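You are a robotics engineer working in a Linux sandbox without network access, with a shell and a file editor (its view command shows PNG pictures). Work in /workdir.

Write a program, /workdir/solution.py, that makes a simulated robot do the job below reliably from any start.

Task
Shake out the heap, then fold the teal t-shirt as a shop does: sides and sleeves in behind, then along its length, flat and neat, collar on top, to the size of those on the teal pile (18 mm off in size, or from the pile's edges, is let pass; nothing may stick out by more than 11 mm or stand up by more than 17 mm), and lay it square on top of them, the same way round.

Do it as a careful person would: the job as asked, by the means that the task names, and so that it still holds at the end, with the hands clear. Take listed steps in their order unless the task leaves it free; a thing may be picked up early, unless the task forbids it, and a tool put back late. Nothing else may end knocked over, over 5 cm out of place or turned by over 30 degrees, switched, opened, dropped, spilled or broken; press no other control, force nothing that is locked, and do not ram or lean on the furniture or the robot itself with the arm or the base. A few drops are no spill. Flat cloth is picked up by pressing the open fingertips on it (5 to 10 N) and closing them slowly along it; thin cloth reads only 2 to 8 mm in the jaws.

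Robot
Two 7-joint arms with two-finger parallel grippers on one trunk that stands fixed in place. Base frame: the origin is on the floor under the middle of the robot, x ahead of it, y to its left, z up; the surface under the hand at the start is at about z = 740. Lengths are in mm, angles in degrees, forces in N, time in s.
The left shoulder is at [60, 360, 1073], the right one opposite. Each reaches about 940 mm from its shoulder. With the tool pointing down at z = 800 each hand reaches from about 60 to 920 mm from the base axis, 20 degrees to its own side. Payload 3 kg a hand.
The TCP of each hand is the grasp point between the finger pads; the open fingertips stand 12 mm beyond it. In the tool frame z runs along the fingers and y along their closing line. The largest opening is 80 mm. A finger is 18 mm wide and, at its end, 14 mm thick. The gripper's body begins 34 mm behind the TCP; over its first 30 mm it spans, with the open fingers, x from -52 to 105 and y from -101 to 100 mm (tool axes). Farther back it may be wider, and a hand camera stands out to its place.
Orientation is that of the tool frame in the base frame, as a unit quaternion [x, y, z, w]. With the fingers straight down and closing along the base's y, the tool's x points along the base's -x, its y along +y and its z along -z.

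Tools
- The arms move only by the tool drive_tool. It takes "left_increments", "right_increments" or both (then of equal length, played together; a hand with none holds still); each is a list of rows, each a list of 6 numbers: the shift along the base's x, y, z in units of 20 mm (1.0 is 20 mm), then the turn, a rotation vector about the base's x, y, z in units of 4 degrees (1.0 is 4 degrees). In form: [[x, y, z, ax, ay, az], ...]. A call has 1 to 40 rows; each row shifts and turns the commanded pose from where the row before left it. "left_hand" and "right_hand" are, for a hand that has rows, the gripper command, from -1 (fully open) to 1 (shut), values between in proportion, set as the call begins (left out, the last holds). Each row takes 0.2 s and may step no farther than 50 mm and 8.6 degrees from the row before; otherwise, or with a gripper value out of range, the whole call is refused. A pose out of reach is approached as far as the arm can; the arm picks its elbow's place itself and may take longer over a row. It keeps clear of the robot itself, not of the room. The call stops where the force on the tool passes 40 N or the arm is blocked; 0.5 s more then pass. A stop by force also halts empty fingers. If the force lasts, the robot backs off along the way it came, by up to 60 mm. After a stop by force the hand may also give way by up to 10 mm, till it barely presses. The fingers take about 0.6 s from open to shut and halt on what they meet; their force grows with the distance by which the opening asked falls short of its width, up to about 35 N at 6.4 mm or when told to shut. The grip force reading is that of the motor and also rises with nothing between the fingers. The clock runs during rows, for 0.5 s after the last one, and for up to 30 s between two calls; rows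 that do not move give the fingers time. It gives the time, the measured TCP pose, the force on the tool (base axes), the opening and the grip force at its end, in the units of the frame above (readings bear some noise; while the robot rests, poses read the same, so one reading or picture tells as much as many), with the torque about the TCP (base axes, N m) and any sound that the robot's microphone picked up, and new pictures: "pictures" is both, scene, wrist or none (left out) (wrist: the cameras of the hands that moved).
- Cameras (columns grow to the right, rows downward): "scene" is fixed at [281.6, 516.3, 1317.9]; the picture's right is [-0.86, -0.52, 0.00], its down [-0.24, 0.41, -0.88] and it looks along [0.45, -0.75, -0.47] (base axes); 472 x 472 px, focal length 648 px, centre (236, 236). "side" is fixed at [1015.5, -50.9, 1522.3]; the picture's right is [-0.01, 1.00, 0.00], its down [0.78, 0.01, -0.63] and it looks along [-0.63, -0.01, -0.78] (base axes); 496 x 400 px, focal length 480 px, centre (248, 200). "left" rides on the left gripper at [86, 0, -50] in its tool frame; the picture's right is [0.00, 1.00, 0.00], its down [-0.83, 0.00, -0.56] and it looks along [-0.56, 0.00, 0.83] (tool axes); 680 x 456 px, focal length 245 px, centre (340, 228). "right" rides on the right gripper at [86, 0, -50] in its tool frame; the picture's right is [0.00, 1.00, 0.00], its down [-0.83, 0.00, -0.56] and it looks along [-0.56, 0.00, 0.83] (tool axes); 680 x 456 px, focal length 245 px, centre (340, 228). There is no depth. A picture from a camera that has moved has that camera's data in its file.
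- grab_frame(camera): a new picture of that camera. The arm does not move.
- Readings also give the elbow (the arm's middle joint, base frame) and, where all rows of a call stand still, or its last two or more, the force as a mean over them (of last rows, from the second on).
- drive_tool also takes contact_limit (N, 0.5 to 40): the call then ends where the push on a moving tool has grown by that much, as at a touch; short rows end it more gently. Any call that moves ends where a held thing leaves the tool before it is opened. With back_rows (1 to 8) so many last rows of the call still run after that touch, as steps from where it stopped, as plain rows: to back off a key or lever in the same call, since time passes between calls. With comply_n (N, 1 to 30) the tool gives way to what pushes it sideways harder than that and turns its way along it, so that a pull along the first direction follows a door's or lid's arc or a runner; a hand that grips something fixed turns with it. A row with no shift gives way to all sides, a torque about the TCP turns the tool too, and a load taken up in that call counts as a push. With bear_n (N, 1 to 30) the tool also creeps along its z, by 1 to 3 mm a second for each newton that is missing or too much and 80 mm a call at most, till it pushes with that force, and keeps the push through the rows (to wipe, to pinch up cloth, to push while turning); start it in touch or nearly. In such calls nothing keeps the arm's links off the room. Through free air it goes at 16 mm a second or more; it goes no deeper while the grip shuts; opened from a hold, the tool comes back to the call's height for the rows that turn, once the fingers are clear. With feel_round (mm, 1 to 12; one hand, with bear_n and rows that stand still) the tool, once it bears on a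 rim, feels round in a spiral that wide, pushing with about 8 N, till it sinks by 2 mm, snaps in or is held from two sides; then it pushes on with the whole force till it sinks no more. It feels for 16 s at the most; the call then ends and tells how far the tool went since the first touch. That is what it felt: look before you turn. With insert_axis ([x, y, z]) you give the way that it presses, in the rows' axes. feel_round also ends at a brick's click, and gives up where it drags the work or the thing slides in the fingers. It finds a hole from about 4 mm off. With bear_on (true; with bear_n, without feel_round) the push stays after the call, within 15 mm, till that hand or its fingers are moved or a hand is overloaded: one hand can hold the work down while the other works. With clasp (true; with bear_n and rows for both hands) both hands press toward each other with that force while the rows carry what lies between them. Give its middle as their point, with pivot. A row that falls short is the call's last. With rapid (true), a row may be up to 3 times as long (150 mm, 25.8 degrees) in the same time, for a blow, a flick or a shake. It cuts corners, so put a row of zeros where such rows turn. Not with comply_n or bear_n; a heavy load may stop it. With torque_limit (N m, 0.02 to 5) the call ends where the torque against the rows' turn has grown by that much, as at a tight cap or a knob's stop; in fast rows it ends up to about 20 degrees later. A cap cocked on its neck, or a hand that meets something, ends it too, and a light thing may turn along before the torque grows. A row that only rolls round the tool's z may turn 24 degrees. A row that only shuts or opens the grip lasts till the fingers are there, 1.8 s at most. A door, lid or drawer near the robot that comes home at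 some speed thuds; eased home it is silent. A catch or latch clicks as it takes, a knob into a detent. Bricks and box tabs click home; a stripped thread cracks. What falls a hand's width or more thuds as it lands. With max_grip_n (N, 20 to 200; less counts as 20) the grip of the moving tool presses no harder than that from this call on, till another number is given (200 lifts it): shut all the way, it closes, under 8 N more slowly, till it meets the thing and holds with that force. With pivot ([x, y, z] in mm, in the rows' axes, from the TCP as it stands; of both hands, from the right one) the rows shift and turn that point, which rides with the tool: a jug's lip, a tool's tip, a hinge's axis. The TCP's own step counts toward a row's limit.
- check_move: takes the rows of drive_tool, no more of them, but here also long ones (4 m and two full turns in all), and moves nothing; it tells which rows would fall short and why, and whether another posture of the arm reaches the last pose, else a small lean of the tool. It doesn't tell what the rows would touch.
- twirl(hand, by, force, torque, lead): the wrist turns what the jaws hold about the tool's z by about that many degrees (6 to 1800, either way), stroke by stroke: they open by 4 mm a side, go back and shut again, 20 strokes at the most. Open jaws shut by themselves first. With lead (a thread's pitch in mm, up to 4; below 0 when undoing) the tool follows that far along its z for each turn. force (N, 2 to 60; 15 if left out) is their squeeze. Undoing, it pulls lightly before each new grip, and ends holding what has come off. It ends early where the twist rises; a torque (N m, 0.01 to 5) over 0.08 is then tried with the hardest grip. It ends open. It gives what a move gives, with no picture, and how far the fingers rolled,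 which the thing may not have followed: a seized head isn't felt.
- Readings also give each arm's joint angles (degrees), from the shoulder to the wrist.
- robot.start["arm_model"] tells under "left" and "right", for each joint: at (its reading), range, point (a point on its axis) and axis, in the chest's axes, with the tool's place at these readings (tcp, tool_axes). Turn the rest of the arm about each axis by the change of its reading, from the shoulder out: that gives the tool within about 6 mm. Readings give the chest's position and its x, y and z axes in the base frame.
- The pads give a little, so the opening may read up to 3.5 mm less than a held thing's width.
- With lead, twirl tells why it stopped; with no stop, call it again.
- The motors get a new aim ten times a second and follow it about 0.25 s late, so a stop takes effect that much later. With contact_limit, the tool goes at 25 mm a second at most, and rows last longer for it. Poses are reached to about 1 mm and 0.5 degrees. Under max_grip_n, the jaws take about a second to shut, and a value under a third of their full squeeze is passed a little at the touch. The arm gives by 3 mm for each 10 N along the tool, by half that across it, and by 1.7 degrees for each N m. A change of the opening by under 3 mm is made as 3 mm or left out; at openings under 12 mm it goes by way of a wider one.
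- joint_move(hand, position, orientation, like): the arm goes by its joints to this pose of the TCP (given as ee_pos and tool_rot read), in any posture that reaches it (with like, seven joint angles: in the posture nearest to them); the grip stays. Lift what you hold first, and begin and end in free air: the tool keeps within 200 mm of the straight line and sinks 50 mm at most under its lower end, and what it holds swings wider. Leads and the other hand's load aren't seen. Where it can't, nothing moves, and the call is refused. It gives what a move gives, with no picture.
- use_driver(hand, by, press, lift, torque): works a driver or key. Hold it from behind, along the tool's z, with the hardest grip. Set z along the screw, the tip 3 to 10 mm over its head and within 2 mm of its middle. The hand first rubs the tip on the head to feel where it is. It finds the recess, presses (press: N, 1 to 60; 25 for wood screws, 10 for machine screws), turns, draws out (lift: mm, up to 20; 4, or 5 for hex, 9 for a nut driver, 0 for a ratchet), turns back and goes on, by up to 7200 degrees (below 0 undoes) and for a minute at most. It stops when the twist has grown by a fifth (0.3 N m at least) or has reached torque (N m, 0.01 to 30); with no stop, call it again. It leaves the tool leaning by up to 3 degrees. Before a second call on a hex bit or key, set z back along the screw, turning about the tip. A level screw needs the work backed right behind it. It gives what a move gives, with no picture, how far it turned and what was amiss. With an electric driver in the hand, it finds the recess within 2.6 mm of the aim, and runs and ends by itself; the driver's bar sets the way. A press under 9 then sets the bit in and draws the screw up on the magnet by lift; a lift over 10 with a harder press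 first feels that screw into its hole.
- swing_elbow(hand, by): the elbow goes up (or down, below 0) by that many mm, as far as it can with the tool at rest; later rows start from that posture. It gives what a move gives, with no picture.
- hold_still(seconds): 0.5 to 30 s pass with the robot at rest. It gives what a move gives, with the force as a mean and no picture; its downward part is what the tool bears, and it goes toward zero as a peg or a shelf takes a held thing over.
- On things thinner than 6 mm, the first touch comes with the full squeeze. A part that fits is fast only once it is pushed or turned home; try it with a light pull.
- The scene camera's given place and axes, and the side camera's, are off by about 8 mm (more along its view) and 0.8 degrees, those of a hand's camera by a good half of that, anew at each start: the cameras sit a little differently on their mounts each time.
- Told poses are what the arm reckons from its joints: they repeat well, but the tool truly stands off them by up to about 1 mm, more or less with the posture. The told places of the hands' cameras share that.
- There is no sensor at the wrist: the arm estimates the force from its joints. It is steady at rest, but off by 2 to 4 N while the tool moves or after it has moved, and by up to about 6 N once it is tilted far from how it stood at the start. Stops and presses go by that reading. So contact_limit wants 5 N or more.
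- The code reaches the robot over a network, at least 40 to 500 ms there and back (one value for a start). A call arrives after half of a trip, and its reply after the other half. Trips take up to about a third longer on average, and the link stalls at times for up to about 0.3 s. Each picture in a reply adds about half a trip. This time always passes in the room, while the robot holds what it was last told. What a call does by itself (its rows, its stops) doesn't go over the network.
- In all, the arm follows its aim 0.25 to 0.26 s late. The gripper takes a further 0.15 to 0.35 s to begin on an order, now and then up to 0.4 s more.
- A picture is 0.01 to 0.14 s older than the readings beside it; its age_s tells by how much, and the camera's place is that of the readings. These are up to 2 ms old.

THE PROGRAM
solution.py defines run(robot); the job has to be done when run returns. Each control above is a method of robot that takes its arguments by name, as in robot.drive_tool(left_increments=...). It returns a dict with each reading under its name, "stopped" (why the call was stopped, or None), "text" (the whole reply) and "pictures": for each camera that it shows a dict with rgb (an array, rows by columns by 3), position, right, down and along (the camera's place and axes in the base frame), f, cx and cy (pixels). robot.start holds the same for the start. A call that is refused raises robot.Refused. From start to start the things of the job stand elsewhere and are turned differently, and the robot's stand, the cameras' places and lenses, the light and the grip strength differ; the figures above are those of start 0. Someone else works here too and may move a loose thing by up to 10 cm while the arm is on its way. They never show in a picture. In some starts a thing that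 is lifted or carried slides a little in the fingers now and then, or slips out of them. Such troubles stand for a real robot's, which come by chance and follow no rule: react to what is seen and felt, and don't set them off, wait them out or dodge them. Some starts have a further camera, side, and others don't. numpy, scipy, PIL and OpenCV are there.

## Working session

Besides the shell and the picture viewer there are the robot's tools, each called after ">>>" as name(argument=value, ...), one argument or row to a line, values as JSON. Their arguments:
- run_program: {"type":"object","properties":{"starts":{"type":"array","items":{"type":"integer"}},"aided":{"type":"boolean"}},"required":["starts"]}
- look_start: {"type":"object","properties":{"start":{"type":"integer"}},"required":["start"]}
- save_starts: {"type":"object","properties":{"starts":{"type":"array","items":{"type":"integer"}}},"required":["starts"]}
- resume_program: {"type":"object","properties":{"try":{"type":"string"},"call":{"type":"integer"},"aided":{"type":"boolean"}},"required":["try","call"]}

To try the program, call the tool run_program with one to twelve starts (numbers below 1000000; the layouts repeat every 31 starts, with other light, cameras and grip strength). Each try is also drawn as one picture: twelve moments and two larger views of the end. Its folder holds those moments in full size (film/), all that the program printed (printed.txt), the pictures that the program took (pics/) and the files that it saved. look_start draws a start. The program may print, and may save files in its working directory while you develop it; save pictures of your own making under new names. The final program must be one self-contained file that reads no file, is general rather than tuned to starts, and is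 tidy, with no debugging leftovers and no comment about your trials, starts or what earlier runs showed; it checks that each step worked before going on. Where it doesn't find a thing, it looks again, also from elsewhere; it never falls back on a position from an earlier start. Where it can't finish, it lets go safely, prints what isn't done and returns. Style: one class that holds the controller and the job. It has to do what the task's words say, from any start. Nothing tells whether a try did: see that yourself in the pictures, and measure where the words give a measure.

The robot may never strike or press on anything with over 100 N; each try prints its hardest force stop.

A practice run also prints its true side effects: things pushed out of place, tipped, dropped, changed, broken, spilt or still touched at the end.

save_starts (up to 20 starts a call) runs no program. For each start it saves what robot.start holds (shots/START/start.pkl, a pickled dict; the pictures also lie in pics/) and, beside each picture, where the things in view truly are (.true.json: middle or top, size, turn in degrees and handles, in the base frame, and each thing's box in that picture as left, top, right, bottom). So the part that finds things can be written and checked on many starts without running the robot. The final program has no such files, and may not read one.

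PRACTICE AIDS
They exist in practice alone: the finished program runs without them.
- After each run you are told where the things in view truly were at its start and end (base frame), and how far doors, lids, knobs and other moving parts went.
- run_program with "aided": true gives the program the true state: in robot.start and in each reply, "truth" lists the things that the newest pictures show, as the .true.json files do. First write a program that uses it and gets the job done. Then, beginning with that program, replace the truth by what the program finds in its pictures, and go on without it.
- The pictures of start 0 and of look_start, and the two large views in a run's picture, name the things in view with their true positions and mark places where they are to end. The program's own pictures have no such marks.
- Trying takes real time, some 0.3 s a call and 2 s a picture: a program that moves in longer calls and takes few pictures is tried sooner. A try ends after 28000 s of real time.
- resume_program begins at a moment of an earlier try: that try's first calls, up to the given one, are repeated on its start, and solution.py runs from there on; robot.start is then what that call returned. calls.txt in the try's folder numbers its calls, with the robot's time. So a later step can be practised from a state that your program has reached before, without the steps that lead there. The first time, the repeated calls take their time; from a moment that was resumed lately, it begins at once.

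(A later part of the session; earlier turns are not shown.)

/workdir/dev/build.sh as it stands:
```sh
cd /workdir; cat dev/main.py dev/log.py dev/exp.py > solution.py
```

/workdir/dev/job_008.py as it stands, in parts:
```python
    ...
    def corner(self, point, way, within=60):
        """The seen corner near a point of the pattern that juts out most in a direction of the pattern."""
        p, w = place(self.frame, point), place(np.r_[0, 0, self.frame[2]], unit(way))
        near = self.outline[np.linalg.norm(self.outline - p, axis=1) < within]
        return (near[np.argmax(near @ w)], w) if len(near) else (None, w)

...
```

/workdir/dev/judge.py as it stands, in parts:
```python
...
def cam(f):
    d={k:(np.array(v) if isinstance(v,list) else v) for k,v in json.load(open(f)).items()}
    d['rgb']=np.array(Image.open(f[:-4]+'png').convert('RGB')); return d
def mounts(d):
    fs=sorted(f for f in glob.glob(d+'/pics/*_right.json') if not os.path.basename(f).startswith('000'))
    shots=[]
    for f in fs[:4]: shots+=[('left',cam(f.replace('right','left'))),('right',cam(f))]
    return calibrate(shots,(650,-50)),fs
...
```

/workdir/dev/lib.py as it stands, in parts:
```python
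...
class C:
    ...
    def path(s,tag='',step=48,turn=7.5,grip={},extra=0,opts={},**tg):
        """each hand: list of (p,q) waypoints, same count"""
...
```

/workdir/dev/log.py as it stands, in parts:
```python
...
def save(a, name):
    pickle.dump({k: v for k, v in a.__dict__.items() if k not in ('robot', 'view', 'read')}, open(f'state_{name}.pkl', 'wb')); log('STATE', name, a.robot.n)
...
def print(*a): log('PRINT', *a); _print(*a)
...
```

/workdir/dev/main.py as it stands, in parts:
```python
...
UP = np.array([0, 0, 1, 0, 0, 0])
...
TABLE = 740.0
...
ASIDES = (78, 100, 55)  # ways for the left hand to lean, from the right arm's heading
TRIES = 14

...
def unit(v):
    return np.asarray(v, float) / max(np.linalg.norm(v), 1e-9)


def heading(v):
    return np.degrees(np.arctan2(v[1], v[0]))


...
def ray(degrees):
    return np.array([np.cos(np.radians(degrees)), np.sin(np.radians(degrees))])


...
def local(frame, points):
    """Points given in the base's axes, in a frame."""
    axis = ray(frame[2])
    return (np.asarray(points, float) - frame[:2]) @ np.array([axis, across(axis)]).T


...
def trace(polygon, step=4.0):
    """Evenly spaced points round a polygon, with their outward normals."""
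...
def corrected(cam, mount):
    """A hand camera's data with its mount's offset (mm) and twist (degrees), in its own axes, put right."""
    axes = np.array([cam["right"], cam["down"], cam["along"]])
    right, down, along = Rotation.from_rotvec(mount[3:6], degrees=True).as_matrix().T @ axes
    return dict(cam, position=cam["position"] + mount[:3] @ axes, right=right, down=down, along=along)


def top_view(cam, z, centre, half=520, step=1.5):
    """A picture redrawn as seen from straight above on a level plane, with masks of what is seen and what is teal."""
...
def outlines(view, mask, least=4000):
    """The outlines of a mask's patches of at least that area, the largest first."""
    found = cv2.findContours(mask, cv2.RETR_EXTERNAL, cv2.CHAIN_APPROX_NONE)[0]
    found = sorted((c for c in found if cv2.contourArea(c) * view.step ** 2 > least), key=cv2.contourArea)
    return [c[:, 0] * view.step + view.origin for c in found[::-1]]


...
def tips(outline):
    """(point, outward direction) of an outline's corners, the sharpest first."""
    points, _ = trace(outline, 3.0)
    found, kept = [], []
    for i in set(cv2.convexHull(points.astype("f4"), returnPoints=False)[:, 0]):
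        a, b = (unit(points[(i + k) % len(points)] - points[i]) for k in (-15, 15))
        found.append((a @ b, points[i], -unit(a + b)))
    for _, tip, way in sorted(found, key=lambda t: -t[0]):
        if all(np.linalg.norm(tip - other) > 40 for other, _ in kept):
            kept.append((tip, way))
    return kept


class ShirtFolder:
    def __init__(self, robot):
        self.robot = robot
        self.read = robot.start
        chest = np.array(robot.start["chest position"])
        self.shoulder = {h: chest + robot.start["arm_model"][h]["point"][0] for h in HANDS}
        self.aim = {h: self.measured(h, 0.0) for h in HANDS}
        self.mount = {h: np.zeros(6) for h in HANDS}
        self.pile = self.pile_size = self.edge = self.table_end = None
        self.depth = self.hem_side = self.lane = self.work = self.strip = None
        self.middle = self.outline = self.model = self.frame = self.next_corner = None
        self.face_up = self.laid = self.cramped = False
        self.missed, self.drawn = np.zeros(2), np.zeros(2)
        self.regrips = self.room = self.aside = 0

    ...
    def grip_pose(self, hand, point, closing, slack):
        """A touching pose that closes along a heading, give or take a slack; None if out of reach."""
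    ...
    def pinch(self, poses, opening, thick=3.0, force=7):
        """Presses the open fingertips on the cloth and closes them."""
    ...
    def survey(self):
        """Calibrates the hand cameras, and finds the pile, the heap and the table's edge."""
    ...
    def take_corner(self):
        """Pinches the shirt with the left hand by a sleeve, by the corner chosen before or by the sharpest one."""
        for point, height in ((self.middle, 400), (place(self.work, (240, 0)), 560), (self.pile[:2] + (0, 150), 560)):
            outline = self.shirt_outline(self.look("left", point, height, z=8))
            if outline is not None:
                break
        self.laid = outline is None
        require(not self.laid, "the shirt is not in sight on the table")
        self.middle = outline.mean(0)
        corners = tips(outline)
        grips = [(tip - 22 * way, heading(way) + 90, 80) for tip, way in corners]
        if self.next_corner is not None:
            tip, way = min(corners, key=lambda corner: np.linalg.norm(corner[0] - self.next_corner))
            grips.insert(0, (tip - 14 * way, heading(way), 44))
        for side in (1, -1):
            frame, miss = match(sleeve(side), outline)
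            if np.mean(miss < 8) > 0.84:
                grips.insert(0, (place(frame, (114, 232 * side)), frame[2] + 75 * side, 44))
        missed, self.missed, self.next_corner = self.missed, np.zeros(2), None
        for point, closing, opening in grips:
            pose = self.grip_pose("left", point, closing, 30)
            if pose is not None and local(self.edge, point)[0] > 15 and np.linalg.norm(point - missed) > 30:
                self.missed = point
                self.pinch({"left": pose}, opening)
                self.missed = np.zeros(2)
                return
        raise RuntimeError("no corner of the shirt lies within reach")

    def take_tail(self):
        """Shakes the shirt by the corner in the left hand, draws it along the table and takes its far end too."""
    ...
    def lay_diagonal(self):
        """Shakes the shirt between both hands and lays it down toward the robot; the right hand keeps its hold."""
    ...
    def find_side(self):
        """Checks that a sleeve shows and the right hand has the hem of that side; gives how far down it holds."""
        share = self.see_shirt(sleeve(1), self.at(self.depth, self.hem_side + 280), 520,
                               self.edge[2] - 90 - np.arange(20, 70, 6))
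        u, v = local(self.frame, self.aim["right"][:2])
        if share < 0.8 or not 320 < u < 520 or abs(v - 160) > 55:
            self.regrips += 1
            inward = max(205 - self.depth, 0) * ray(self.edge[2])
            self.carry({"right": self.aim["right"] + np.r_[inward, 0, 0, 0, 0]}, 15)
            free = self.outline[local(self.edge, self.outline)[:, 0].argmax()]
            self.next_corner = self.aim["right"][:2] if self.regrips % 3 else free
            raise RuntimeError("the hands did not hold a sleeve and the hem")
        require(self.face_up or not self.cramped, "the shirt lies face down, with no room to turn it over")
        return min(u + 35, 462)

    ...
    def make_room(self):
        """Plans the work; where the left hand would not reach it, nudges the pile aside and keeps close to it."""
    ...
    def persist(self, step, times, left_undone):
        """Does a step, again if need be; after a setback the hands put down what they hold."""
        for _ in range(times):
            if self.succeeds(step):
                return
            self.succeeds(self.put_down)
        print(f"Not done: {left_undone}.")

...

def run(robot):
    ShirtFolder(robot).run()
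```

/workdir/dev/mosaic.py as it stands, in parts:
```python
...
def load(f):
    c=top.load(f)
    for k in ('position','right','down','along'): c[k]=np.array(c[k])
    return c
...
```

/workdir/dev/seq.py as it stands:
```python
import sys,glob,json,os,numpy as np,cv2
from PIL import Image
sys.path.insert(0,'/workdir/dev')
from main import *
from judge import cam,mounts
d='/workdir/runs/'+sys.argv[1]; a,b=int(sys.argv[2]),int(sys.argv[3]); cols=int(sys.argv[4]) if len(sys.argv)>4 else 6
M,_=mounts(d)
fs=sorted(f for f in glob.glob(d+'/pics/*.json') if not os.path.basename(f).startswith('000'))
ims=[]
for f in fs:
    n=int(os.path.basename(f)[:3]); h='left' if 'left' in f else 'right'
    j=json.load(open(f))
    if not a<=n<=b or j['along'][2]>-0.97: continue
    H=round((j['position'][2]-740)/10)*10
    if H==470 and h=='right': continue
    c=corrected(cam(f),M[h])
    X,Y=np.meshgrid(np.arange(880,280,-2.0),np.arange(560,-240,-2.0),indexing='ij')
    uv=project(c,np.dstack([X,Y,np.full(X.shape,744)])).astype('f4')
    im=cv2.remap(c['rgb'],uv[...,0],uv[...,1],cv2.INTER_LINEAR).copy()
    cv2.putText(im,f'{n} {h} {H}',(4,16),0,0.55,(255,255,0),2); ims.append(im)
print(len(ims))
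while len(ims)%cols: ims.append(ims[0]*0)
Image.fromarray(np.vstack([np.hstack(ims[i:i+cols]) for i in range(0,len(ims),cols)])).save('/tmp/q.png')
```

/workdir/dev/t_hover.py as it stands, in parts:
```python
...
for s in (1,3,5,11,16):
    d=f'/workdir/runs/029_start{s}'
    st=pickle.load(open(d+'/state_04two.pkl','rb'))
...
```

```bash
cd /workdir; cat > dev/regrips.py <<'EOF'
import sys,glob,json,os,pickle,numpy as np,cv2
from multiprocessing import Pool
sys.path.insert(0,'/workdir/dev')
from main import *
from judge import cam,mounts
def one(d):
    try: M,_=mounts(d)
    except Exception: return []
    fs=sorted(f for f in glob.glob(d+'/pics/*.json') if not os.path.basename(f).startswith('000'))
    seq=[]
    for f in fs:
        h='left' if 'left' in f else 'right'; j=json.load(open(f))
        if j['along'][2]<-0.97: seq.append((h,round((j['position'][2]-740)/10)*10,f))
    seq=[s for s in seq if s[:2]!=('right',470)]
    out=[]
    for a,b,c in zip(seq,seq[1:],seq[2:]):
        if a[:2]==('right',330) and b[:2]==('left',520) and c[:2]==('left',400):
            item=[d.split('/')[-1]+' '+os.path.basename(b[2])[:3]]
            for s in (b,c):
                k=corrected(cam(s[2]),M['left']); v=top_view(k,TABLE+6,k['position'][:2],420)
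                os_=outlines(v,v.teal,9000)
                if not os_: break
                o=min(os_,key=lambda o:np.linalg.norm(o.mean(0)-k['position'][:2]))
                item.append((v.rgb.astype('u1'),v.origin,o))
            if len(item)==3: out.append(item)
    return out
if __name__=='__main__':
    ds=sorted(x for a in ('044','051','052','053','054','055') for x in glob.glob(f'/workdir/runs/{a}_*'))
    with Pool(4) as P: R=sum(P.map(one,ds),[])
    pickle.dump(R,open('/tmp/regrips.pkl','wb')); print(len(R),[r[0] for r in R])
EOF
time python3 dev/regrips.py
```

```text
88 ['044_start21 149', '044_start22 260', '044_start22 389', '044_start22 516', '044_start22 539', '044_start22 562', '044_start24 029', '044_start25 029', '044_start25 058', '044_start25 087', '051_start255 036', '051_start255 067', '051_start255 222', '051_start262 053', '051_start262 124', '051_start262 150', '052_start131 038', '052_start131 113', '052_start131 140', '052_start131 166', '052_start131 280', '052_start131 343', '052_start131 367', '052_start184 037', '052_start184 113', '052_start184 180', '052_start184 241', '052_start184 266', '052_start184 290', '052_start184 315', '052_start184 340', '052_start184 364', '052_start184 388', '052_start193 036', '052_start193 111', '052_start193 138', '052_start193 201', '052_start193 226', '052_start193 286', '052_start193 329', '052_start193 353', '052_start193 378', '052_start193 402', '053_start193 174', '053_start193 229', '053_start193 255', '053_start193 281', '053_start193 359', '053_start193 385', '053_start193 410', '053_start255 242', '053_start255 268', '053_start255 294', '053_start255 320', '053_start255 345', '053_start255 371', '053_start255 396', '053_start255 421', '053_start272 030', '053_start272 061', '053_start272 091',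 '053_start272 119', '053_start272 146', '054_start312 030', '054_start314 078', '054_start314 107', '054_start314 136', '054_start314 163', '054_start314 190', '054_start314 341', '055_start324 155', '055_start324 183', '055_start324 211', '055_start325 219', '055_start325 245', '055_start325 271', '055_start325 297', '055_start325 323', '055_start325 348', '055_start325 374', '055_start325 399', '055_start325 424', '055_start325 449', '055_start326 100', '055_start326 130', '055_start326 158', '055_start326 187', '055_start326 286']
real	1m49.979s
user	3m29.104s
sys	0m7.491s
```

```bash
cd /workdir; cat > dev/choose.py <<'EOF'
import sys,pickle,numpy as np,cv2
from PIL import Image
sys.path.insert(0,'/workdir/dev')
from main import *
R=pickle.load(open('/tmp/regrips.pkl','rb'))
a,b=int(sys.argv[1]),int(sys.argv[2])
def feats(outline):
    points,_=trace(outline,3.0); n=len(points); out=[]
    for tip,way in tips(outline):
        i=np.linalg.norm(points-tip,axis=1).argmin()
        u,v=(unit(points[(i+k)%n]-tip) for k in (-15,15))
        ch=min(np.linalg.norm(points[(i+k)%n]-tip) for k in (-55,55))
        out.append((tip,way,np.degrees(np.arccos(u@v)),ch))
    return out
ims=[]
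for name,_,(rgb,origin,o) in R[a:b]:
    inward=ray(-46) if any(name.split()[0].endswith(f'start{s}') for s in (255,131,184,193)) else ray(0)
    depth=o@inward
    im=rgb.copy(); px=lambda p:tuple(((p-origin)/1.5).round().astype(int).tolist())
    F=[f for f in feats(o) if f[0]@inward>depth.min()+100 and f[2]<135]
    c=np.array(px((o.min(0)+o.max(0))/2))
    ang=heading(inward)
    Mx=cv2.getRotationMatrix2D(tuple(map(float,c)),ang+90,0.75); Mx[:,2]+=np.array([160,115])-c
    im=cv2.warpAffine(im,Mx,(320,230))
    for tip,way,an,ch in F:
        q=(Mx@np.r_[px(tip),1]).astype(int)
        col=(255,0,0) if ch>156 else (255,255,0) if an<120 else (255,255,255)
        cv2.circle(im,tuple(q.tolist()),4,col,1); cv2.putText(im,f'{an:.0f}/{ch:.0f}',(q[0]+4,q[1]-4),0,0.42,(0,0,0),1)
    cv2.putText(im,name,(4,224),0,0.45,(0,0,160),1); ims.append(im)
while len(ims)%6: ims.append(ims[0]*0)
Image.fromarray(np.vstack([np.hstack(ims[i:i+6]) for i in range(0,len(ims),6)])).save(sys.argv[3])
EOF
python3 dev/choose.py 0 48 /tmp/c1.png; python3 dev/choose.py 48 90 /tmp/c2.png
```

```text
(no output)
```

View /tmp/c1.png

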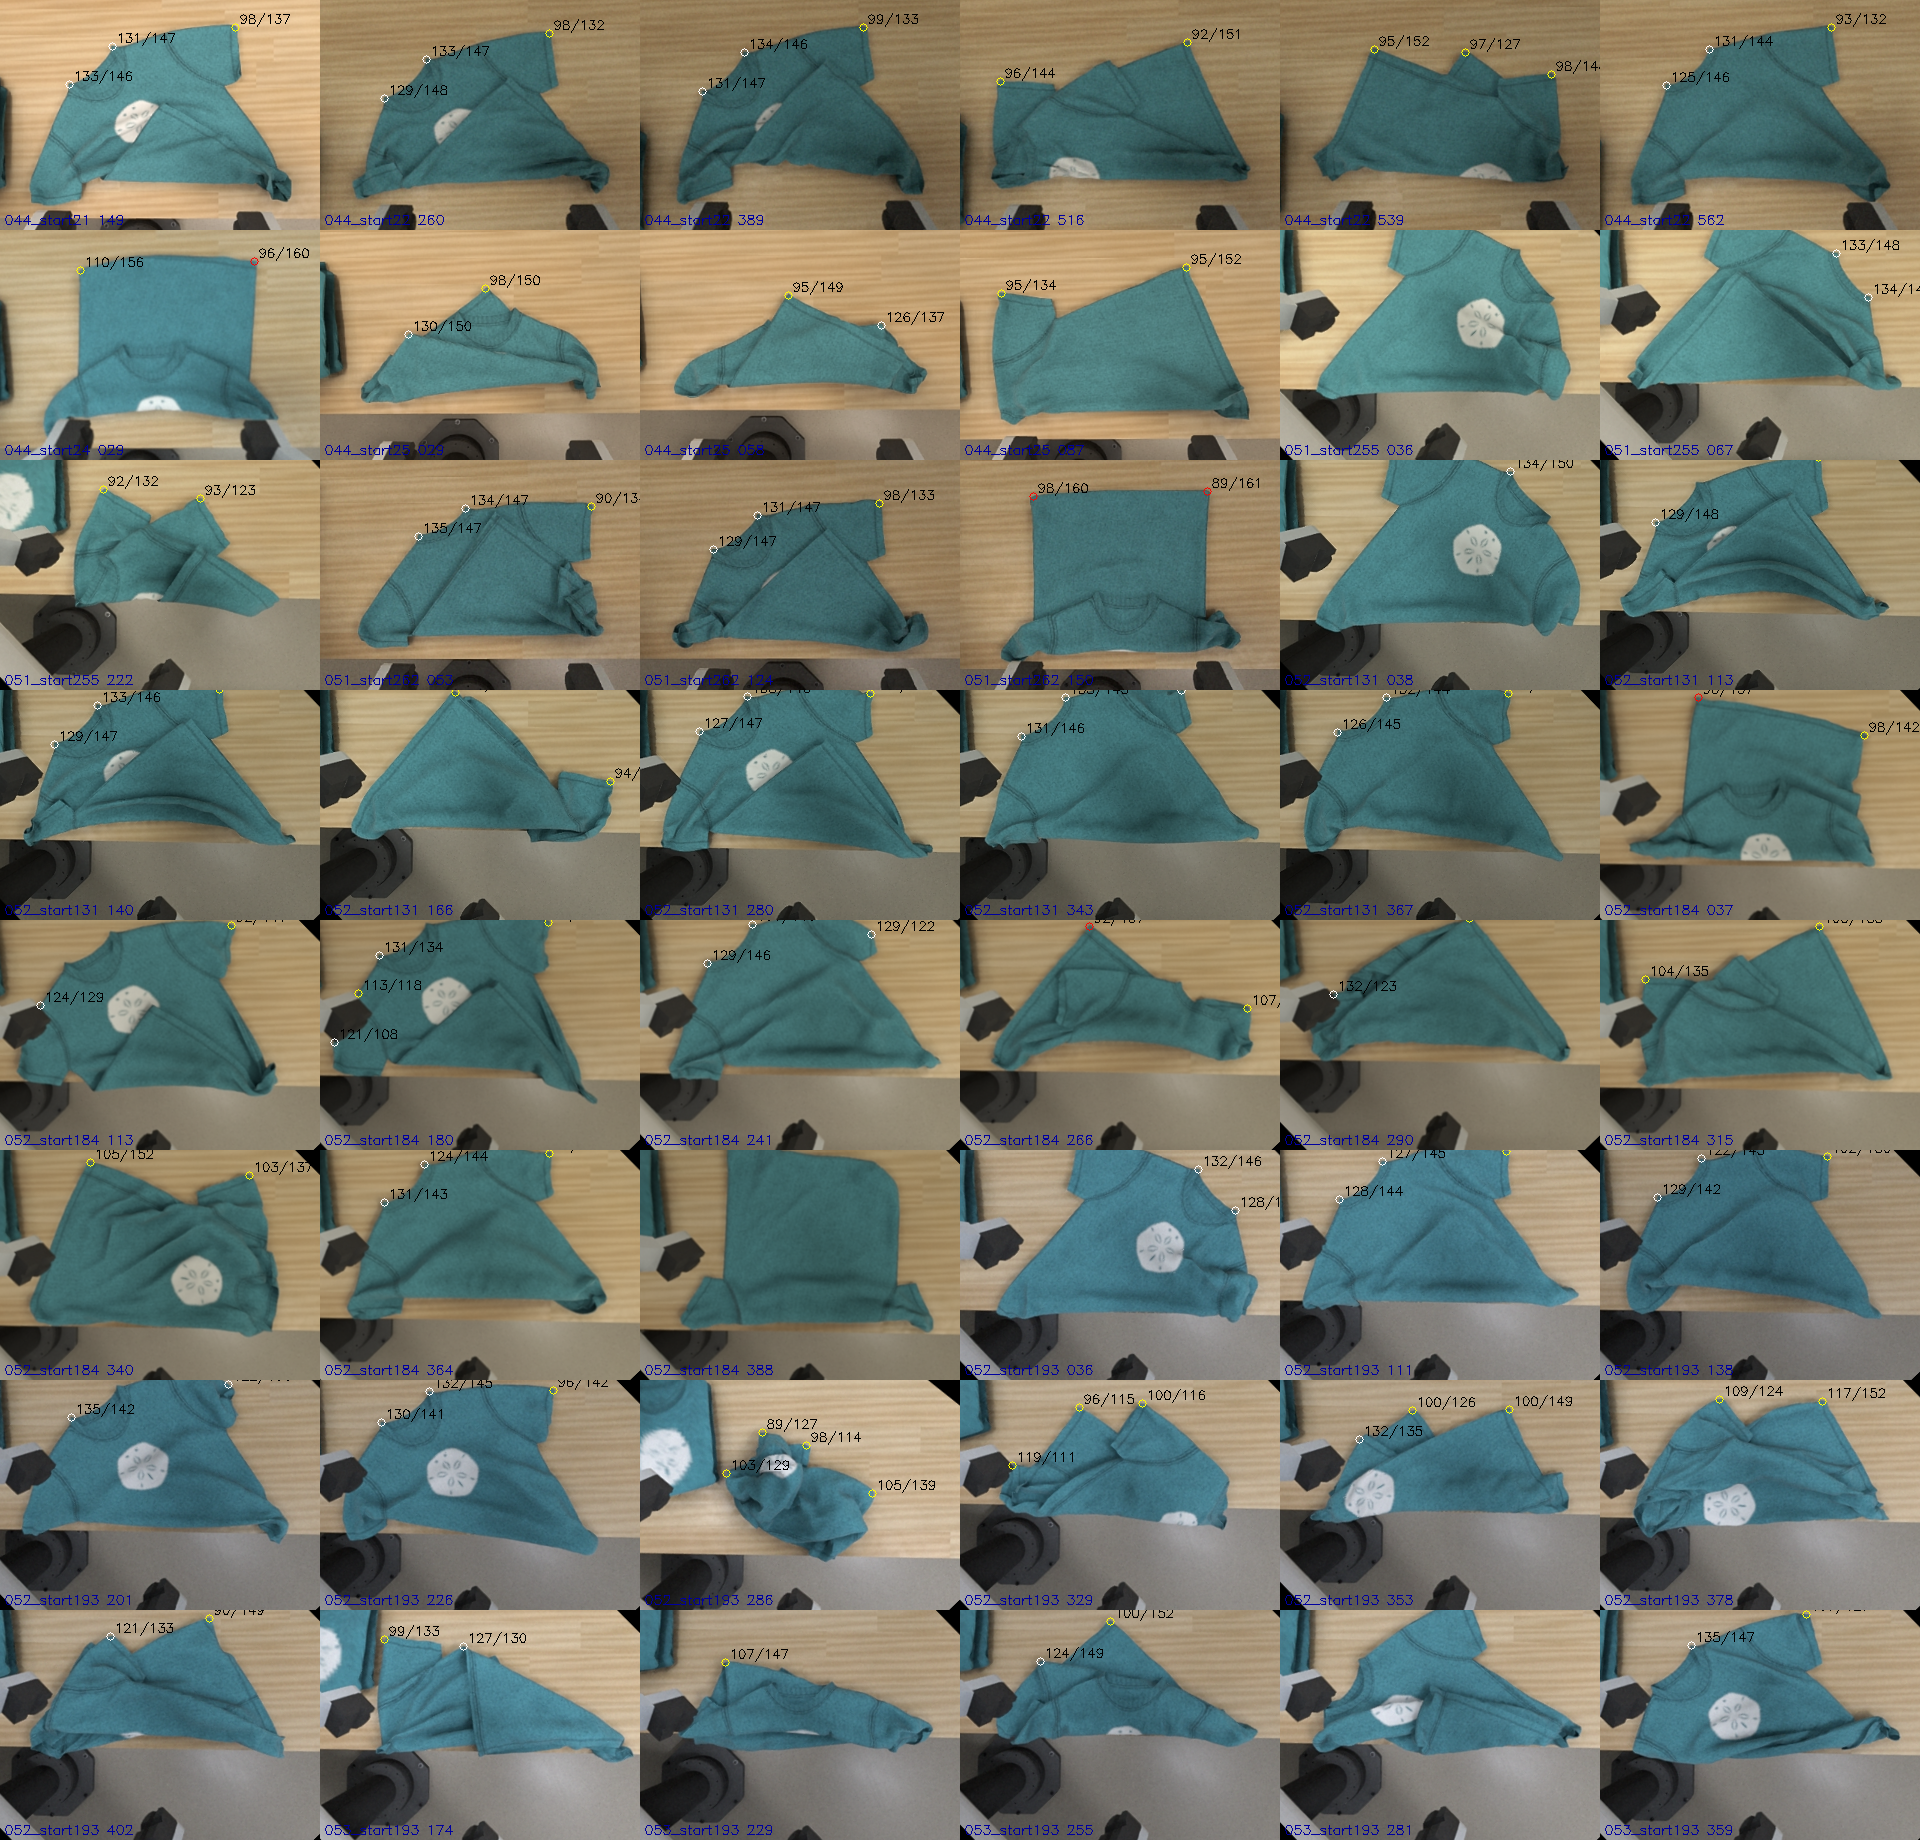

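View /tmp/c2.png

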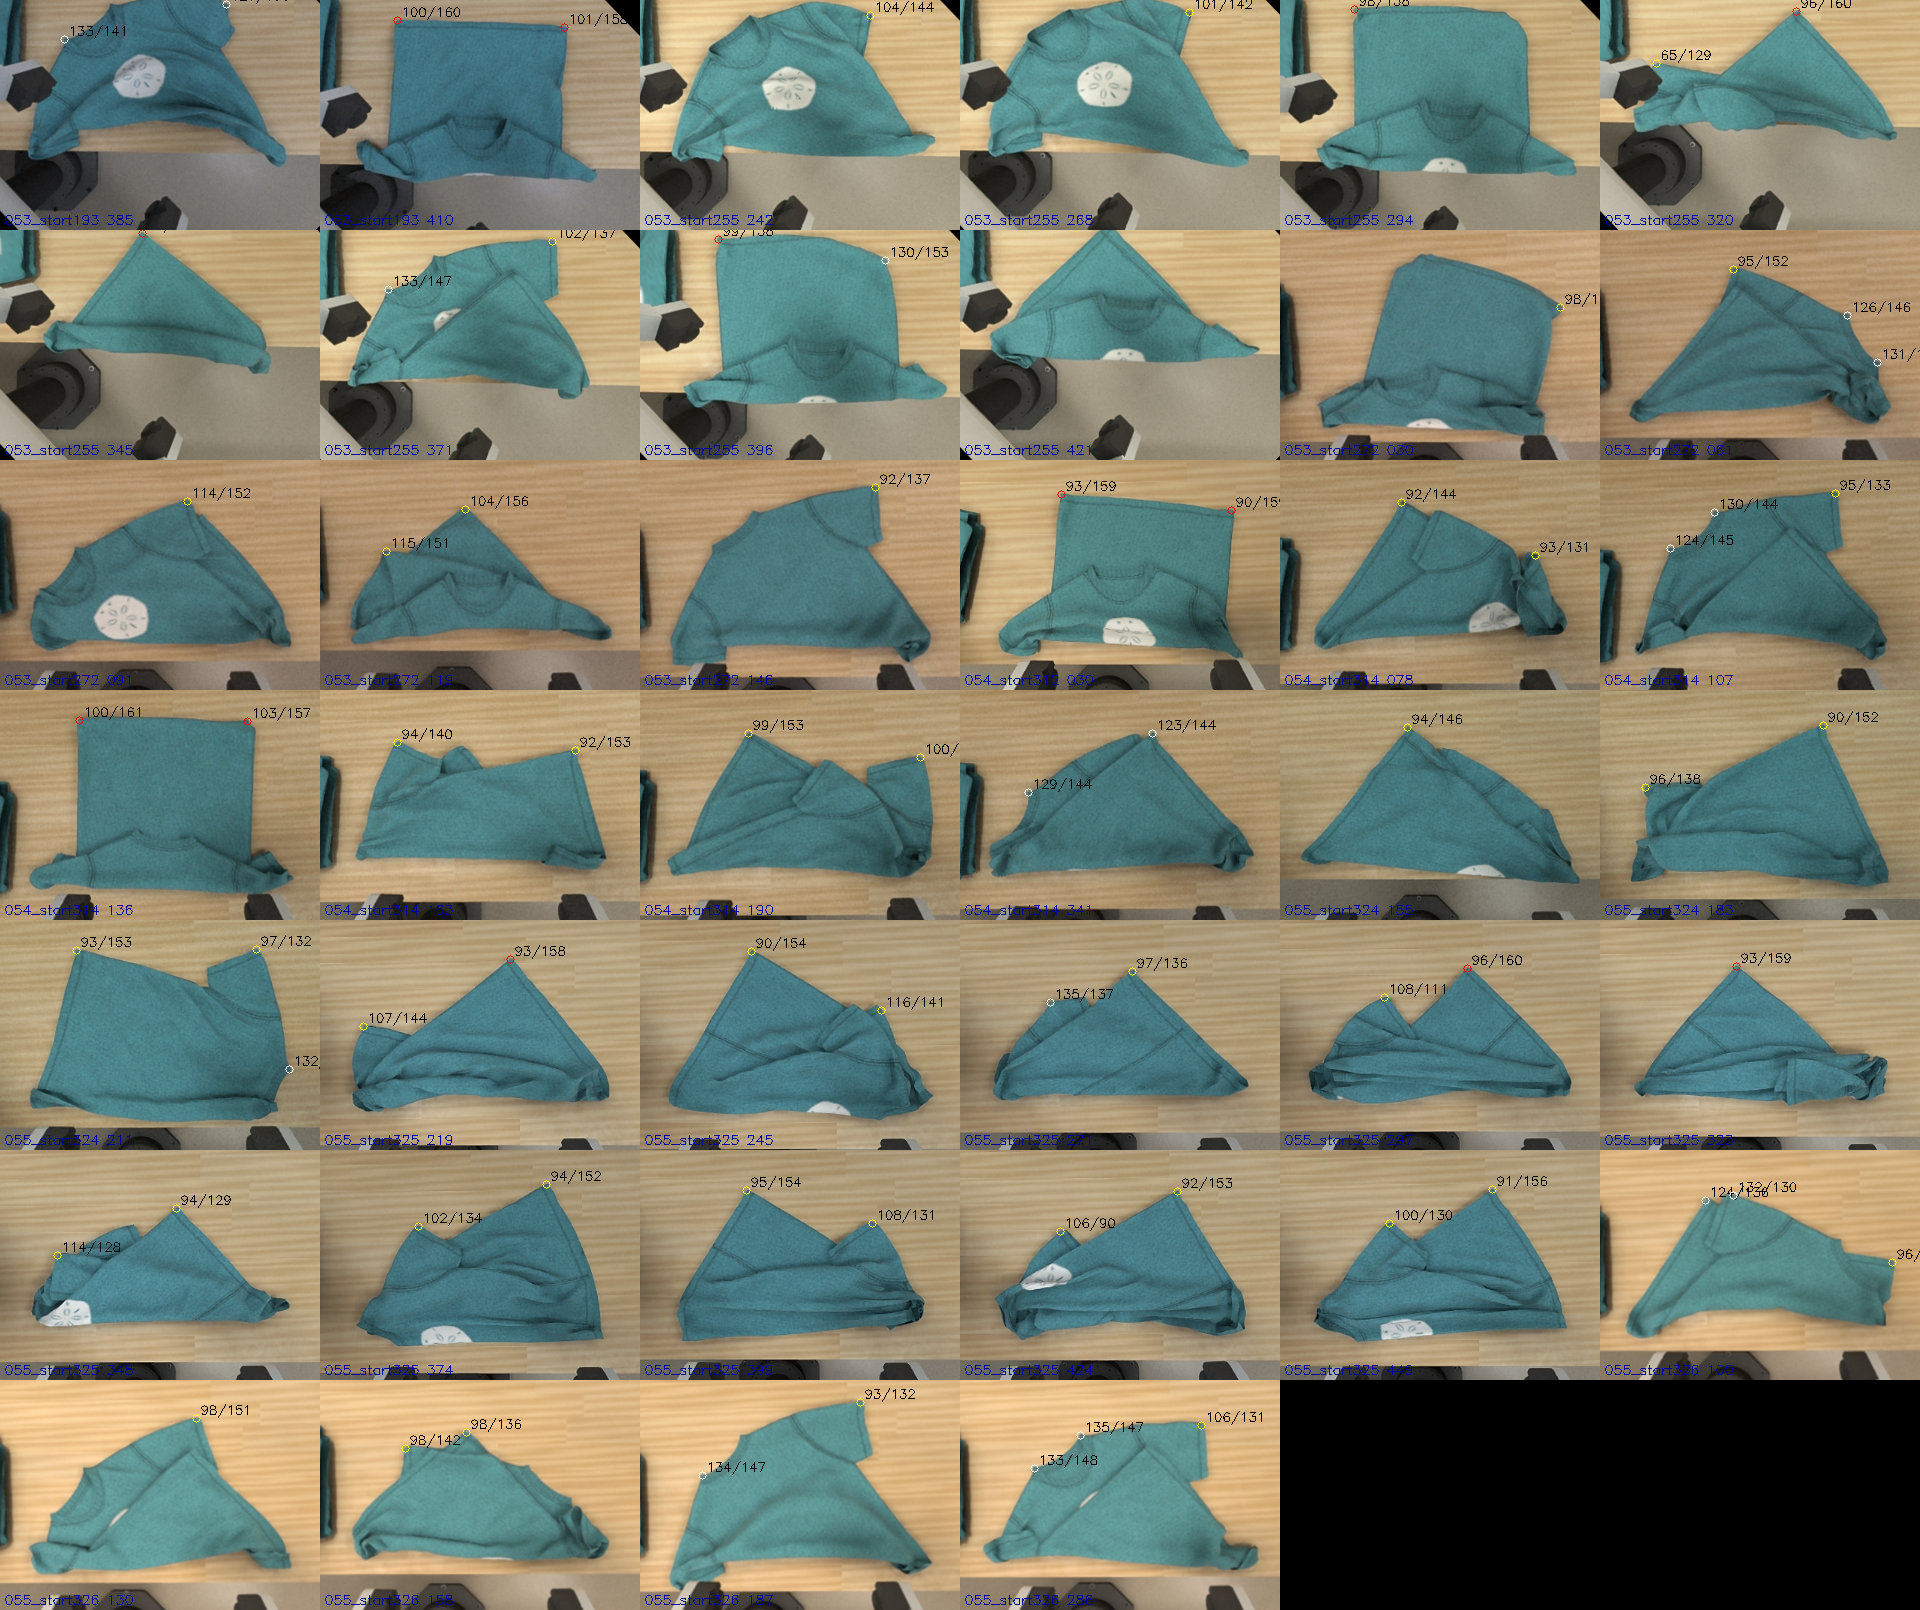

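```bash
cd /workdir; python3 - <<'EOF'
s=open('dev/main.py').read()
def rep(a,b):
    global s
    assert s.count(a)==1,a
    s=s.replace(a,b)
rep('TRIES = 14','TRIES = 24')
rep('''    return kept


class ShirtFolder:''','''    return kept


def loose_sleeves(outline, edge):
    """The square corners on an outline's far side whose edges are too short to be the hem's, the nearest first."""
    points, _ = trace(outline, 3.0)
    depth, found = local(edge, points)[:, 0], []
    for tip, way in tips(outline):
        i = np.linalg.norm(points - tip, axis=1).argmin()
        a, b, *far = (points[(i + k) % len(points)] - tip for k in (-15, 15, -55, 55))
        if depth[i] > depth.min() + 100 and unit(a) @ unit(b) > -0.5 and np.linalg.norm(far, axis=1).min() < 148:
            found.append((tip, way))
    return sorted(found, key=lambda corner: local(edge, corner[0])[0])


class ShirtFolder:''')
rep('''        self.face_up = self.laid = self.cramped = False
''','''        self.face_up = self.laid = self.cramped = self.half_open = False
''')
rep('''            grips.insert(0, (tip - 14 * way, heading(way), 44))
        for side in (1, -1):''','''            grips.insert(0, (tip - 14 * way, heading(way), 44))
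        if self.half_open:
            grips[:0] = [(tip - 22 * way, heading(way), 44) for tip, way in loose_sleeves(outline, self.edge)]
        for side in (1, -1):''')
rep('''        missed, self.missed, self.next_corner = self.missed, np.zeros(2), None
''','''        missed, self.missed, self.next_corner, self.half_open = self.missed, np.zeros(2), None, False
''')
rep('''            self.next_corner = self.aim["right"][:2] if self.regrips % 3 else free
''','''            self.next_corner = self.aim["right"][:2] if self.regrips % 3 else free
            self.half_open = True
''')
open('dev/main.py','w').write(s)
exp=s.replace('''def run(robot):
    ShirtFolder(robot).run()''','''class Trial(ShirtFolder):
    first = True

    def take_corner(self):
        if self.first:
            self.first = False
            self.pinch({"left": self.grip_pose("left", self.middle + (-10, 25), 0, 90) + 14 * UP}, 50, 25, 8)
            return
        was = self.half_open
        super().take_corner()
        print("took", self.aim["left"][:2].round(), "half open" if was else "", round(self.read["time_s"]))

    def attempt(self):
        if self.edge is None:
            self.survey()
        self.make_room()
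        self.take_corner()
        self.take_tail()
        self.lay_diagonal()
        print("found", self.find_side())

    def run(self):
        self.persist(self.attempt, 9, "no side")


def run(robot):
    Trial(robot).run()''')
open('solution.py','w').write(exp); open('dev/exp_056.py','w').write(exp)
EOF
awk 'length>120' dev/main.py; python3 - <<'EOF'
import sys,pickle,numpy as np
sys.path.insert(0,'/workdir/dev')
from main import *
for name,_,(rgb,origin,o) in pickle.load(open('/tmp/regrips.pkl','rb'))[-18:]:
    print(name,[t.round().tolist() for t,w in loose_sleeves(o,np.array([0,0,0.]))])
EOF
```

```text
055_start324 155 [[753.0, 75.0]]
055_start324 183 [[674.0, -124.0]]
055_start324 211 [[807.0, 324.0]]
055_start325 219 [[588.0, -129.0]]
055_start325 245 [[629.0, 273.0]]
055_start325 271 [[673.0, 133.0]]
055_start325 297 [[618.0, 0.0]]
055_start325 323 []
055_start325 348 [[565.0, -89.0], [659.0, 149.0]]
055_start325 374 [[645.0, -32.0]]
055_start325 399 [[624.0, 249.0]]
055_start325 424 [[608.0, -21.0]]
055_start325 449 [[637.0, 5.0]]
055_start326 100 [[628.0, 459.0]]
055_start326 130 []
055_start326 158 [[703.0, 36.0], [735.0, 159.0]]
055_start326 187 [[829.0, 324.0]]
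055_start326 286 [[753.0, 362.0]]
```

>>> run_program(
  starts=[325,326,324,314,312,318,331,322,320,333],
  aided=true,
)

```text
start 325: the program ran to its end; ended at 358 s after 147 calls; force stops 0; side effects: class shirt is still touched; picture: runs/056_start325/film.png
truly, at the start (base frame, mm): teal t-shirt middle [546.0, -63.0, 770.0], its own corners (two of the hem, then the upper outer ends) [[474.0, -29.0, 742.0], [530.0, -89.0, 745.0], [519.0, -145.0, 741.0], [508.0, 35.0, 741.0]], the middle of its top edge [639.0, -105.0, 749.0], 17% lying open; folded teal t-shirt middle [582.0, -354.0, 771.0], turned -91.0 degrees; folded teal t-shirt middle [591.0, -352.0, 750.0], turned -94.0 degrees
truly, at the end (base frame, mm): teal t-shirt middle [540.0, 119.0, 746.0], its own corners (two of the hem, then the upper outer ends) [[675.0, 98.0, 744.0], [486.0, -125.0, 741.0], [720.0, -20.0, 751.0], [480.0, 344.0, 755.0]], the middle of its top edge [648.0, 252.0, 742.0], 55% lying open; folded teal t-shirt middle [591.0, -352.0, 750.0], turned -94.0 degrees; folded teal t-shirt middle [582.0, -354.0, 771.0], turned -91.0 degrees
Setback: the shirt did not fall open.
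took [610. 413.]  63
Setback: the shirt did not fall open.
took [478. 390.]  105
Setback: the hands did not hold a sleeve and the hem.
took [580. 295.] half open 163
Setback: the hands did not hold a sleeve and the hem.
took [ 442. -143.] half open 218
Setback: the hands did not hold a sleeve and the hem.
took [ 486. -139.] half open 272
Setback: the hands did not hold a sleeve and the hem.
took [ 646. -102.] half open 325
found 427.23920795102305

start 326: the program ran to its end; ended at 283 s after 127 calls; force stops 0; side effects: class shirt is still touched; picture: runs/056_start326/film.png
truly, at the start (base frame, mm): teal t-shirt middle [617.0, 8.0, 770.0], its own corners (two of the hem, then the upper outer ends) [[539.0, 27.0, 742.0], [607.0, -21.0, 745.0], [607.0, -77.0, 741.0], [560.0, 96.0, 741.0]], the middle of its top edge [717.0, -14.0, 749.0], 18% lying open; folded teal t-shirt middle [621.0, -215.0, 771.0], turned -93.0 degrees; folded teal t-shirt middle [630.0, -215.0, 750.0], turned -96.0 degrees
truly, at the end (base frame, mm): teal t-shirt middle [604.0, 211.0, 747.0], its own corners (two of the hem, then the upper outer ends) [[488.0, -45.0, 756.0], [581.0, 93.0, 759.0], [525.0, 417.0, 749.0], [836.0, 125.0, 743.0]], the middle of its top edge [717.0, 377.0, 742.0], 63% lying open; folded teal t-shirt middle [630.0, -215.0, 750.0], turned -96.0 degrees; folded teal t-shirt middle [621.0, -215.0, 771.0], turned -93.0 degrees
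Setback: the shirt did not fall open.
took [645. 361.]  58
Setback: the shirt did not fall open.
took [532. 312.]  98
Setback: the hands did not hold a sleeve and the hem.
took [808. 316.] half open 148
Setback: the hands did not hold a sleeve and the hem.
took [828. 126.] half open 200
Setback: the hands did not hold a sleeve and the hem.
took [830. 146.] half open 252
found 462

start 324: the program ran to its end; ended at 391 s after 171 calls; force stops 0; side effects: none; picture: runs/056_start324/film.png
truly, at the start (base frame, mm): teal t-shirt middle [678.0, -37.0, 770.0], its own corners (two of the hem, then the upper outer ends) [[605.0, -5.0, 742.0], [663.0, -64.0, 745.0], [653.0, -120.0, 741.0], [638.0, 60.0, 741.0]], the middle of its top edge [772.0, -77.0, 749.0], 18% lying open; folded teal t-shirt middle [720.0, -341.0, 771.0], turned -89.0 degrees; folded teal t-shirt middle [728.0, -337.0, 750.0], turned -92.0 degrees
truly, at the end (base frame, mm): teal t-shirt middle [622.0, 137.0, 748.0], its own corners (two of the hem, then the upper outer ends) [[666.0, 187.0, 742.0], [512.0, 345.0, 755.0], [823.0, 278.0, 744.0], [498.0, -134.0, 751.0]], the middle of its top edge [746.0, 7.0, 742.0], 62% lying open; folded teal t-shirt middle [720.0, -341.0, 771.0], turned -89.0 degrees; folded teal t-shirt middle [728.0, -337.0, 750.0], turned -92.0 degrees
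Setback: the shirt did not fall open.
took [544. 289.]  57
Setback: the shirt did not fall open.
took [708. 339.]  98
Setback: the shirt did not fall open.
took [532. 391.]  138
Setback: the shirt did not fall open.
took [702. 247.]  178
Setback: the shirt did not fall open.
took [672. 296.]  217
Setback: the shirt did not fall open.
took [662. 307.]  258
Setback: the shirt did not fall open.
took [559. 220.]  298
Setback: the hands did not hold a sleeve and the hem.
took [687.  38.] half open 348
Setback: the hands did not hold a sleeve and the hem.
Not done: no side.

start 314: the program ran to its end; ended at 337 s after 153 calls; force stops 0; side effects: class shirt is still touched; picture: runs/056_start314/film.png
truly, at the start (base frame, mm): teal t-shirt middle [600.0, 162.0, 770.0], its own corners (two of the hem, then the upper outer ends) [[521.0, 149.0, 742.0], [601.0, 131.0, 745.0], [623.0, 79.0, 741.0], [513.0, 221.0, 741.0]], the middle of its top edge [700.0, 179.0, 749.0], 18% lying open; folded teal t-shirt middle [524.0, -158.0, 771.0], turned -89.0 degrees; folded teal t-shirt middle [532.0, -153.0, 750.0], turned -91.0 degrees
truly, at the end (base frame, mm): teal t-shirt middle [577.0, 257.0, 748.0], its own corners (two of the hem, then the upper outer ends) [[454.0, 6.0, 750.0], [703.0, 194.0, 751.0], [488.0, 499.0, 753.0], [759.0, 142.0, 748.0]], the middle of its top edge [672.0, 409.0, 742.0], 57% lying open; folded teal t-shirt middle [532.0, -153.0, 750.0], turned -91.0 degrees; folded teal t-shirt middle [524.0, -158.0, 771.0], turned -89.0 degrees
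Setback: the shirt did not fall open.
took [489. 370.]  61
Setback: the hands did not hold a sleeve and the hem.
took [452.   6.] half open 110
Setback: the hands did not hold a sleeve and the hem.
took [451.   1.] half open 157
Setback: the hands did not hold a sleeve and the hem.
took [782.  93.] half open 206
Setback: the hands did not hold a sleeve and the hem.
took [587.  65.] half open 254
Setback: the hands did not hold a sleeve and the hem.
took [645. 464.] half open 305
found 462

start 312: the program ran to its end; ended at 203 s after 86 calls; force stops 0; side effects: class shirt is still touched; picture: runs/056_start312/film.png
truly, at the start (base frame, mm): teal t-shirt middle [666.0, 5.0, 770.0], its own corners (two of the hem, then the upper outer ends) [[601.0, 53.0, 742.0], [645.0, -17.0, 745.0], [622.0, -70.0, 741.0], [648.0, 109.0, 741.0]], the middle of its top edge [748.0, -54.0, 749.0], 18% lying open; folded teal t-shirt middle [648.0, -283.0, 771.0], turned -81.0 degrees; folded teal t-shirt middle [660.0, -271.0, 750.0], turned -83.0 degrees
truly, at the end (base frame, mm): teal t-shirt middle [616.0, 146.0, 746.0], its own corners (two of the hem, then the upper outer ends) [[501.0, -107.0, 761.0], [731.0, 91.0, 756.0], [502.0, 390.0, 746.0], [821.0, 29.0, 748.0]], the middle of its top edge [719.0, 293.0, 742.0], 59% lying open; folded teal t-shirt middle [660.0, -271.0, 750.0], turned -83.0 degrees; folded teal t-shirt middle [648.0, -283.0, 771.0], turned -81.0 degrees
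Setback: the shirt did not fall open.
took [673. 310.]  66
Setback: the hands did not hold a sleeve and the hem.
took [541. 298.] half open 118
Setback: the hands did not hold a sleeve and the hem.
took [644. 366.] half open 171
found 462

start 318: the program ran to its end; ended at 150 s after 55 calls; force stops 0; side effects: class shirt is still touched; picture: runs/056_start318/film.png
truly, at the start (base frame, mm): teal t-shirt middle [498.0, -17.0, 770.0], its own corners (two of the hem, then the upper outer ends) [[428.0, 25.0, 742.0], [479.0, -41.0, 745.0], [462.0, -95.0, 741.0], [469.0, 84.0, 741.0]], the middle of its top edge [586.0, -68.0, 749.0], 18% lying open; folded teal t-shirt middle [545.0, -282.0, 771.0], turned -83.0 degrees; folded teal t-shirt middle [557.0, -272.0, 750.0], turned -86.0 degrees
truly, at the end (base frame, mm): teal t-shirt middle [547.0, 155.0, 748.0], its own corners (two of the hem, then the upper outer ends) [[580.0, 73.0, 742.0], [445.0, -114.0, 773.0], [772.0, 76.0, 746.0], [439.0, 328.0, 764.0]], the middle of its top edge [640.0, 323.0, 742.0], 59% lying open; folded teal t-shirt middle [557.0, -272.0, 750.0], turned -86.0 degrees; folded teal t-shirt middle [545.0, -282.0, 771.0], turned -83.0 degrees
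Setback: the shirt did not fall open.
took [620. 367.]  68
Setback: the shirt did not fall open.
took [656. 284.]  113
found 462

start 331: the program ran to its end; ended at 257 s after 110 calls; force stops 0; side effects: class shirt is still touched; picture: runs/056_start331/film.png
truly, at the start (base frame, mm): teal t-shirt middle [573.0, 7.0, 770.0], its own corners (two of the hem, then the upper outer ends) [[500.0, 40.0, 742.0], [558.0, -20.0, 745.0], [547.0, -76.0, 741.0], [534.0, 104.0, 741.0]], the middle of its top edge [667.0, -34.0, 749.0], 18% lying open; folded teal t-shirt middle [559.0, -295.0, 771.0], turned -91.0 degrees; folded teal t-shirt middle [568.0, -292.0, 750.0], turned -93.0 degrees
truly, at the end (base frame, mm): teal t-shirt middle [567.0, 126.0, 747.0], its own corners (two of the hem, then the upper outer ends) [[444.0, -118.0, 747.0], [621.0, 73.0, 741.0], [460.0, 377.0, 752.0], [792.0, 18.0, 748.0]], the middle of its top edge [672.0, 280.0, 742.0], 63% lying open; folded teal t-shirt middle [568.0, -292.0, 750.0], turned -93.0 degrees; folded teal t-shirt middle [559.0, -295.0, 771.0], turned -91.0 degrees
Setback: the shirt did not fall open.
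took [595. 323.]  60
Setback: the hands did not hold a sleeve and the hem.
took [503. 323.] half open 116
Setback: the hands did not hold a sleeve and the hem.
took [693.  59.] half open 174
Setback: the hands did not hold a sleeve and the hem.
took [766. 241.] half open 224
found 462

start 322: the program ran to its end; ended at 98 s after 38 calls; force stops 0; side effects: class shirt is still touched; picture: runs/056_start322/film.png
truly, at the start (base frame, mm): teal t-shirt middle [683.0, -41.0, 770.0], its own corners (two of the hem, then the upper outer ends) [[614.0, 1.0, 742.0], [663.0, -65.0, 745.0], [646.0, -120.0, 741.0], [655.0, 60.0, 741.0]], the middle of its top edge [770.0, -93.0, 749.0], 18% lying open; folded teal t-shirt middle [612.0, -330.0, 771.0], turned -83.0 degrees; folded teal t-shirt middle [624.0, -320.0, 750.0], turned -86.0 degrees
truly, at the end (base frame, mm): teal t-shirt middle [577.0, 116.0, 747.0], its own corners (two of the hem, then the upper outer ends) [[522.0, -127.0, 751.0], [720.0, 74.0, 750.0], [479.0, 331.0, 742.0], [760.0, -12.0, 745.0]], the middle of its top edge [673.0, 258.0, 742.0], 52% lying open; folded teal t-shirt middle [624.0, -320.0, 750.0], turned -86.0 degrees; folded teal t-shirt middle [612.0, -330.0, 771.0], turned -83.0 degrees
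Setback: the shirt did not fall open.
took [664. 242.]  63
found 418.834903499203

start 320: the program ran to its end; ended at 93 s after 38 calls; force stops 0; side effects: class shirt is still touched; picture: runs/056_start320/film.png
truly, at the start (base frame, mm): teal t-shirt middle [539.0, 95.0, 770.0], its own corners (two of the hem, then the upper outer ends) [[472.0, 140.0, 742.0], [518.0, 72.0, 745.0], [499.0, 18.0, 741.0], [516.0, 197.0, 741.0]], the middle of its top edge [624.0, 39.0, 749.0], 18% lying open; folded teal t-shirt middle [525.0, -174.0, 771.0], turned -87.0 degrees; folded teal t-shirt middle [535.0, -168.0, 750.0], turned -90.0 degrees
truly, at the end (base frame, mm): teal t-shirt middle [514.0, 226.0, 748.0], its own corners (two of the hem, then the upper outer ends) [[457.0, -35.0, 744.0], [648.0, 222.0, 741.0], [513.0, 360.0, 773.0], [682.0, 117.0, 741.0]], the middle of its top edge [576.0, 371.0, 742.0], 44% lying open; folded teal t-shirt middle [535.0, -168.0, 750.0], turned -90.0 degrees; folded teal t-shirt middle [525.0, -174.0, 771.0], turned -87.0 degrees
Setback: the shirt did not fall open.
took [600. 378.]  62
found 399.25725710562773

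start 333: the program ran to its end; ended at 128 s after 61 calls; force stops 0; side effects: class shirt is still touched; picture: runs/056_start333/film.png
truly, at the start (base frame, mm): teal t-shirt middle [601.0, -4.0, 770.0], its own corners (two of the hem, then the upper outer ends) [[528.0, 29.0, 742.0], [586.0, -31.0, 745.0], [576.0, -87.0, 741.0], [561.0, 93.0, 741.0]], the middle of its top edge [695.0, -44.0, 749.0], 18% lying open; folded teal t-shirt middle [595.0, -263.0, 771.0], turned -92.0 degrees; folded teal t-shirt middle [604.0, -262.0, 750.0], turned -95.0 degrees
truly, at the end (base frame, mm): teal t-shirt middle [560.0, 153.0, 749.0], its own corners (two of the hem, then the upper outer ends) [[460.0, -94.0, 746.0], [555.0, 63.0, 741.0], [465.0, 382.0, 771.0], [772.0, 38.0, 748.0]], the middle of its top edge [671.0, 301.0, 742.0], 58% lying open; folded teal t-shirt middle [604.0, -262.0, 750.0], turned -95.0 degrees; folded teal t-shirt middle [595.0, -263.0, 771.0], turned -92.0 degrees
Setback: the shirt did not fall open.
took [414. 372.]  54
Setback: the hands did not hold a sleeve and the hem.
took [444. -94.] half open 98
found 462
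```

```bash
cd /workdir; cp dev/main.py solution.py; python3 dev/seq.py 056_start324 8 999 6
```

```text
19
```

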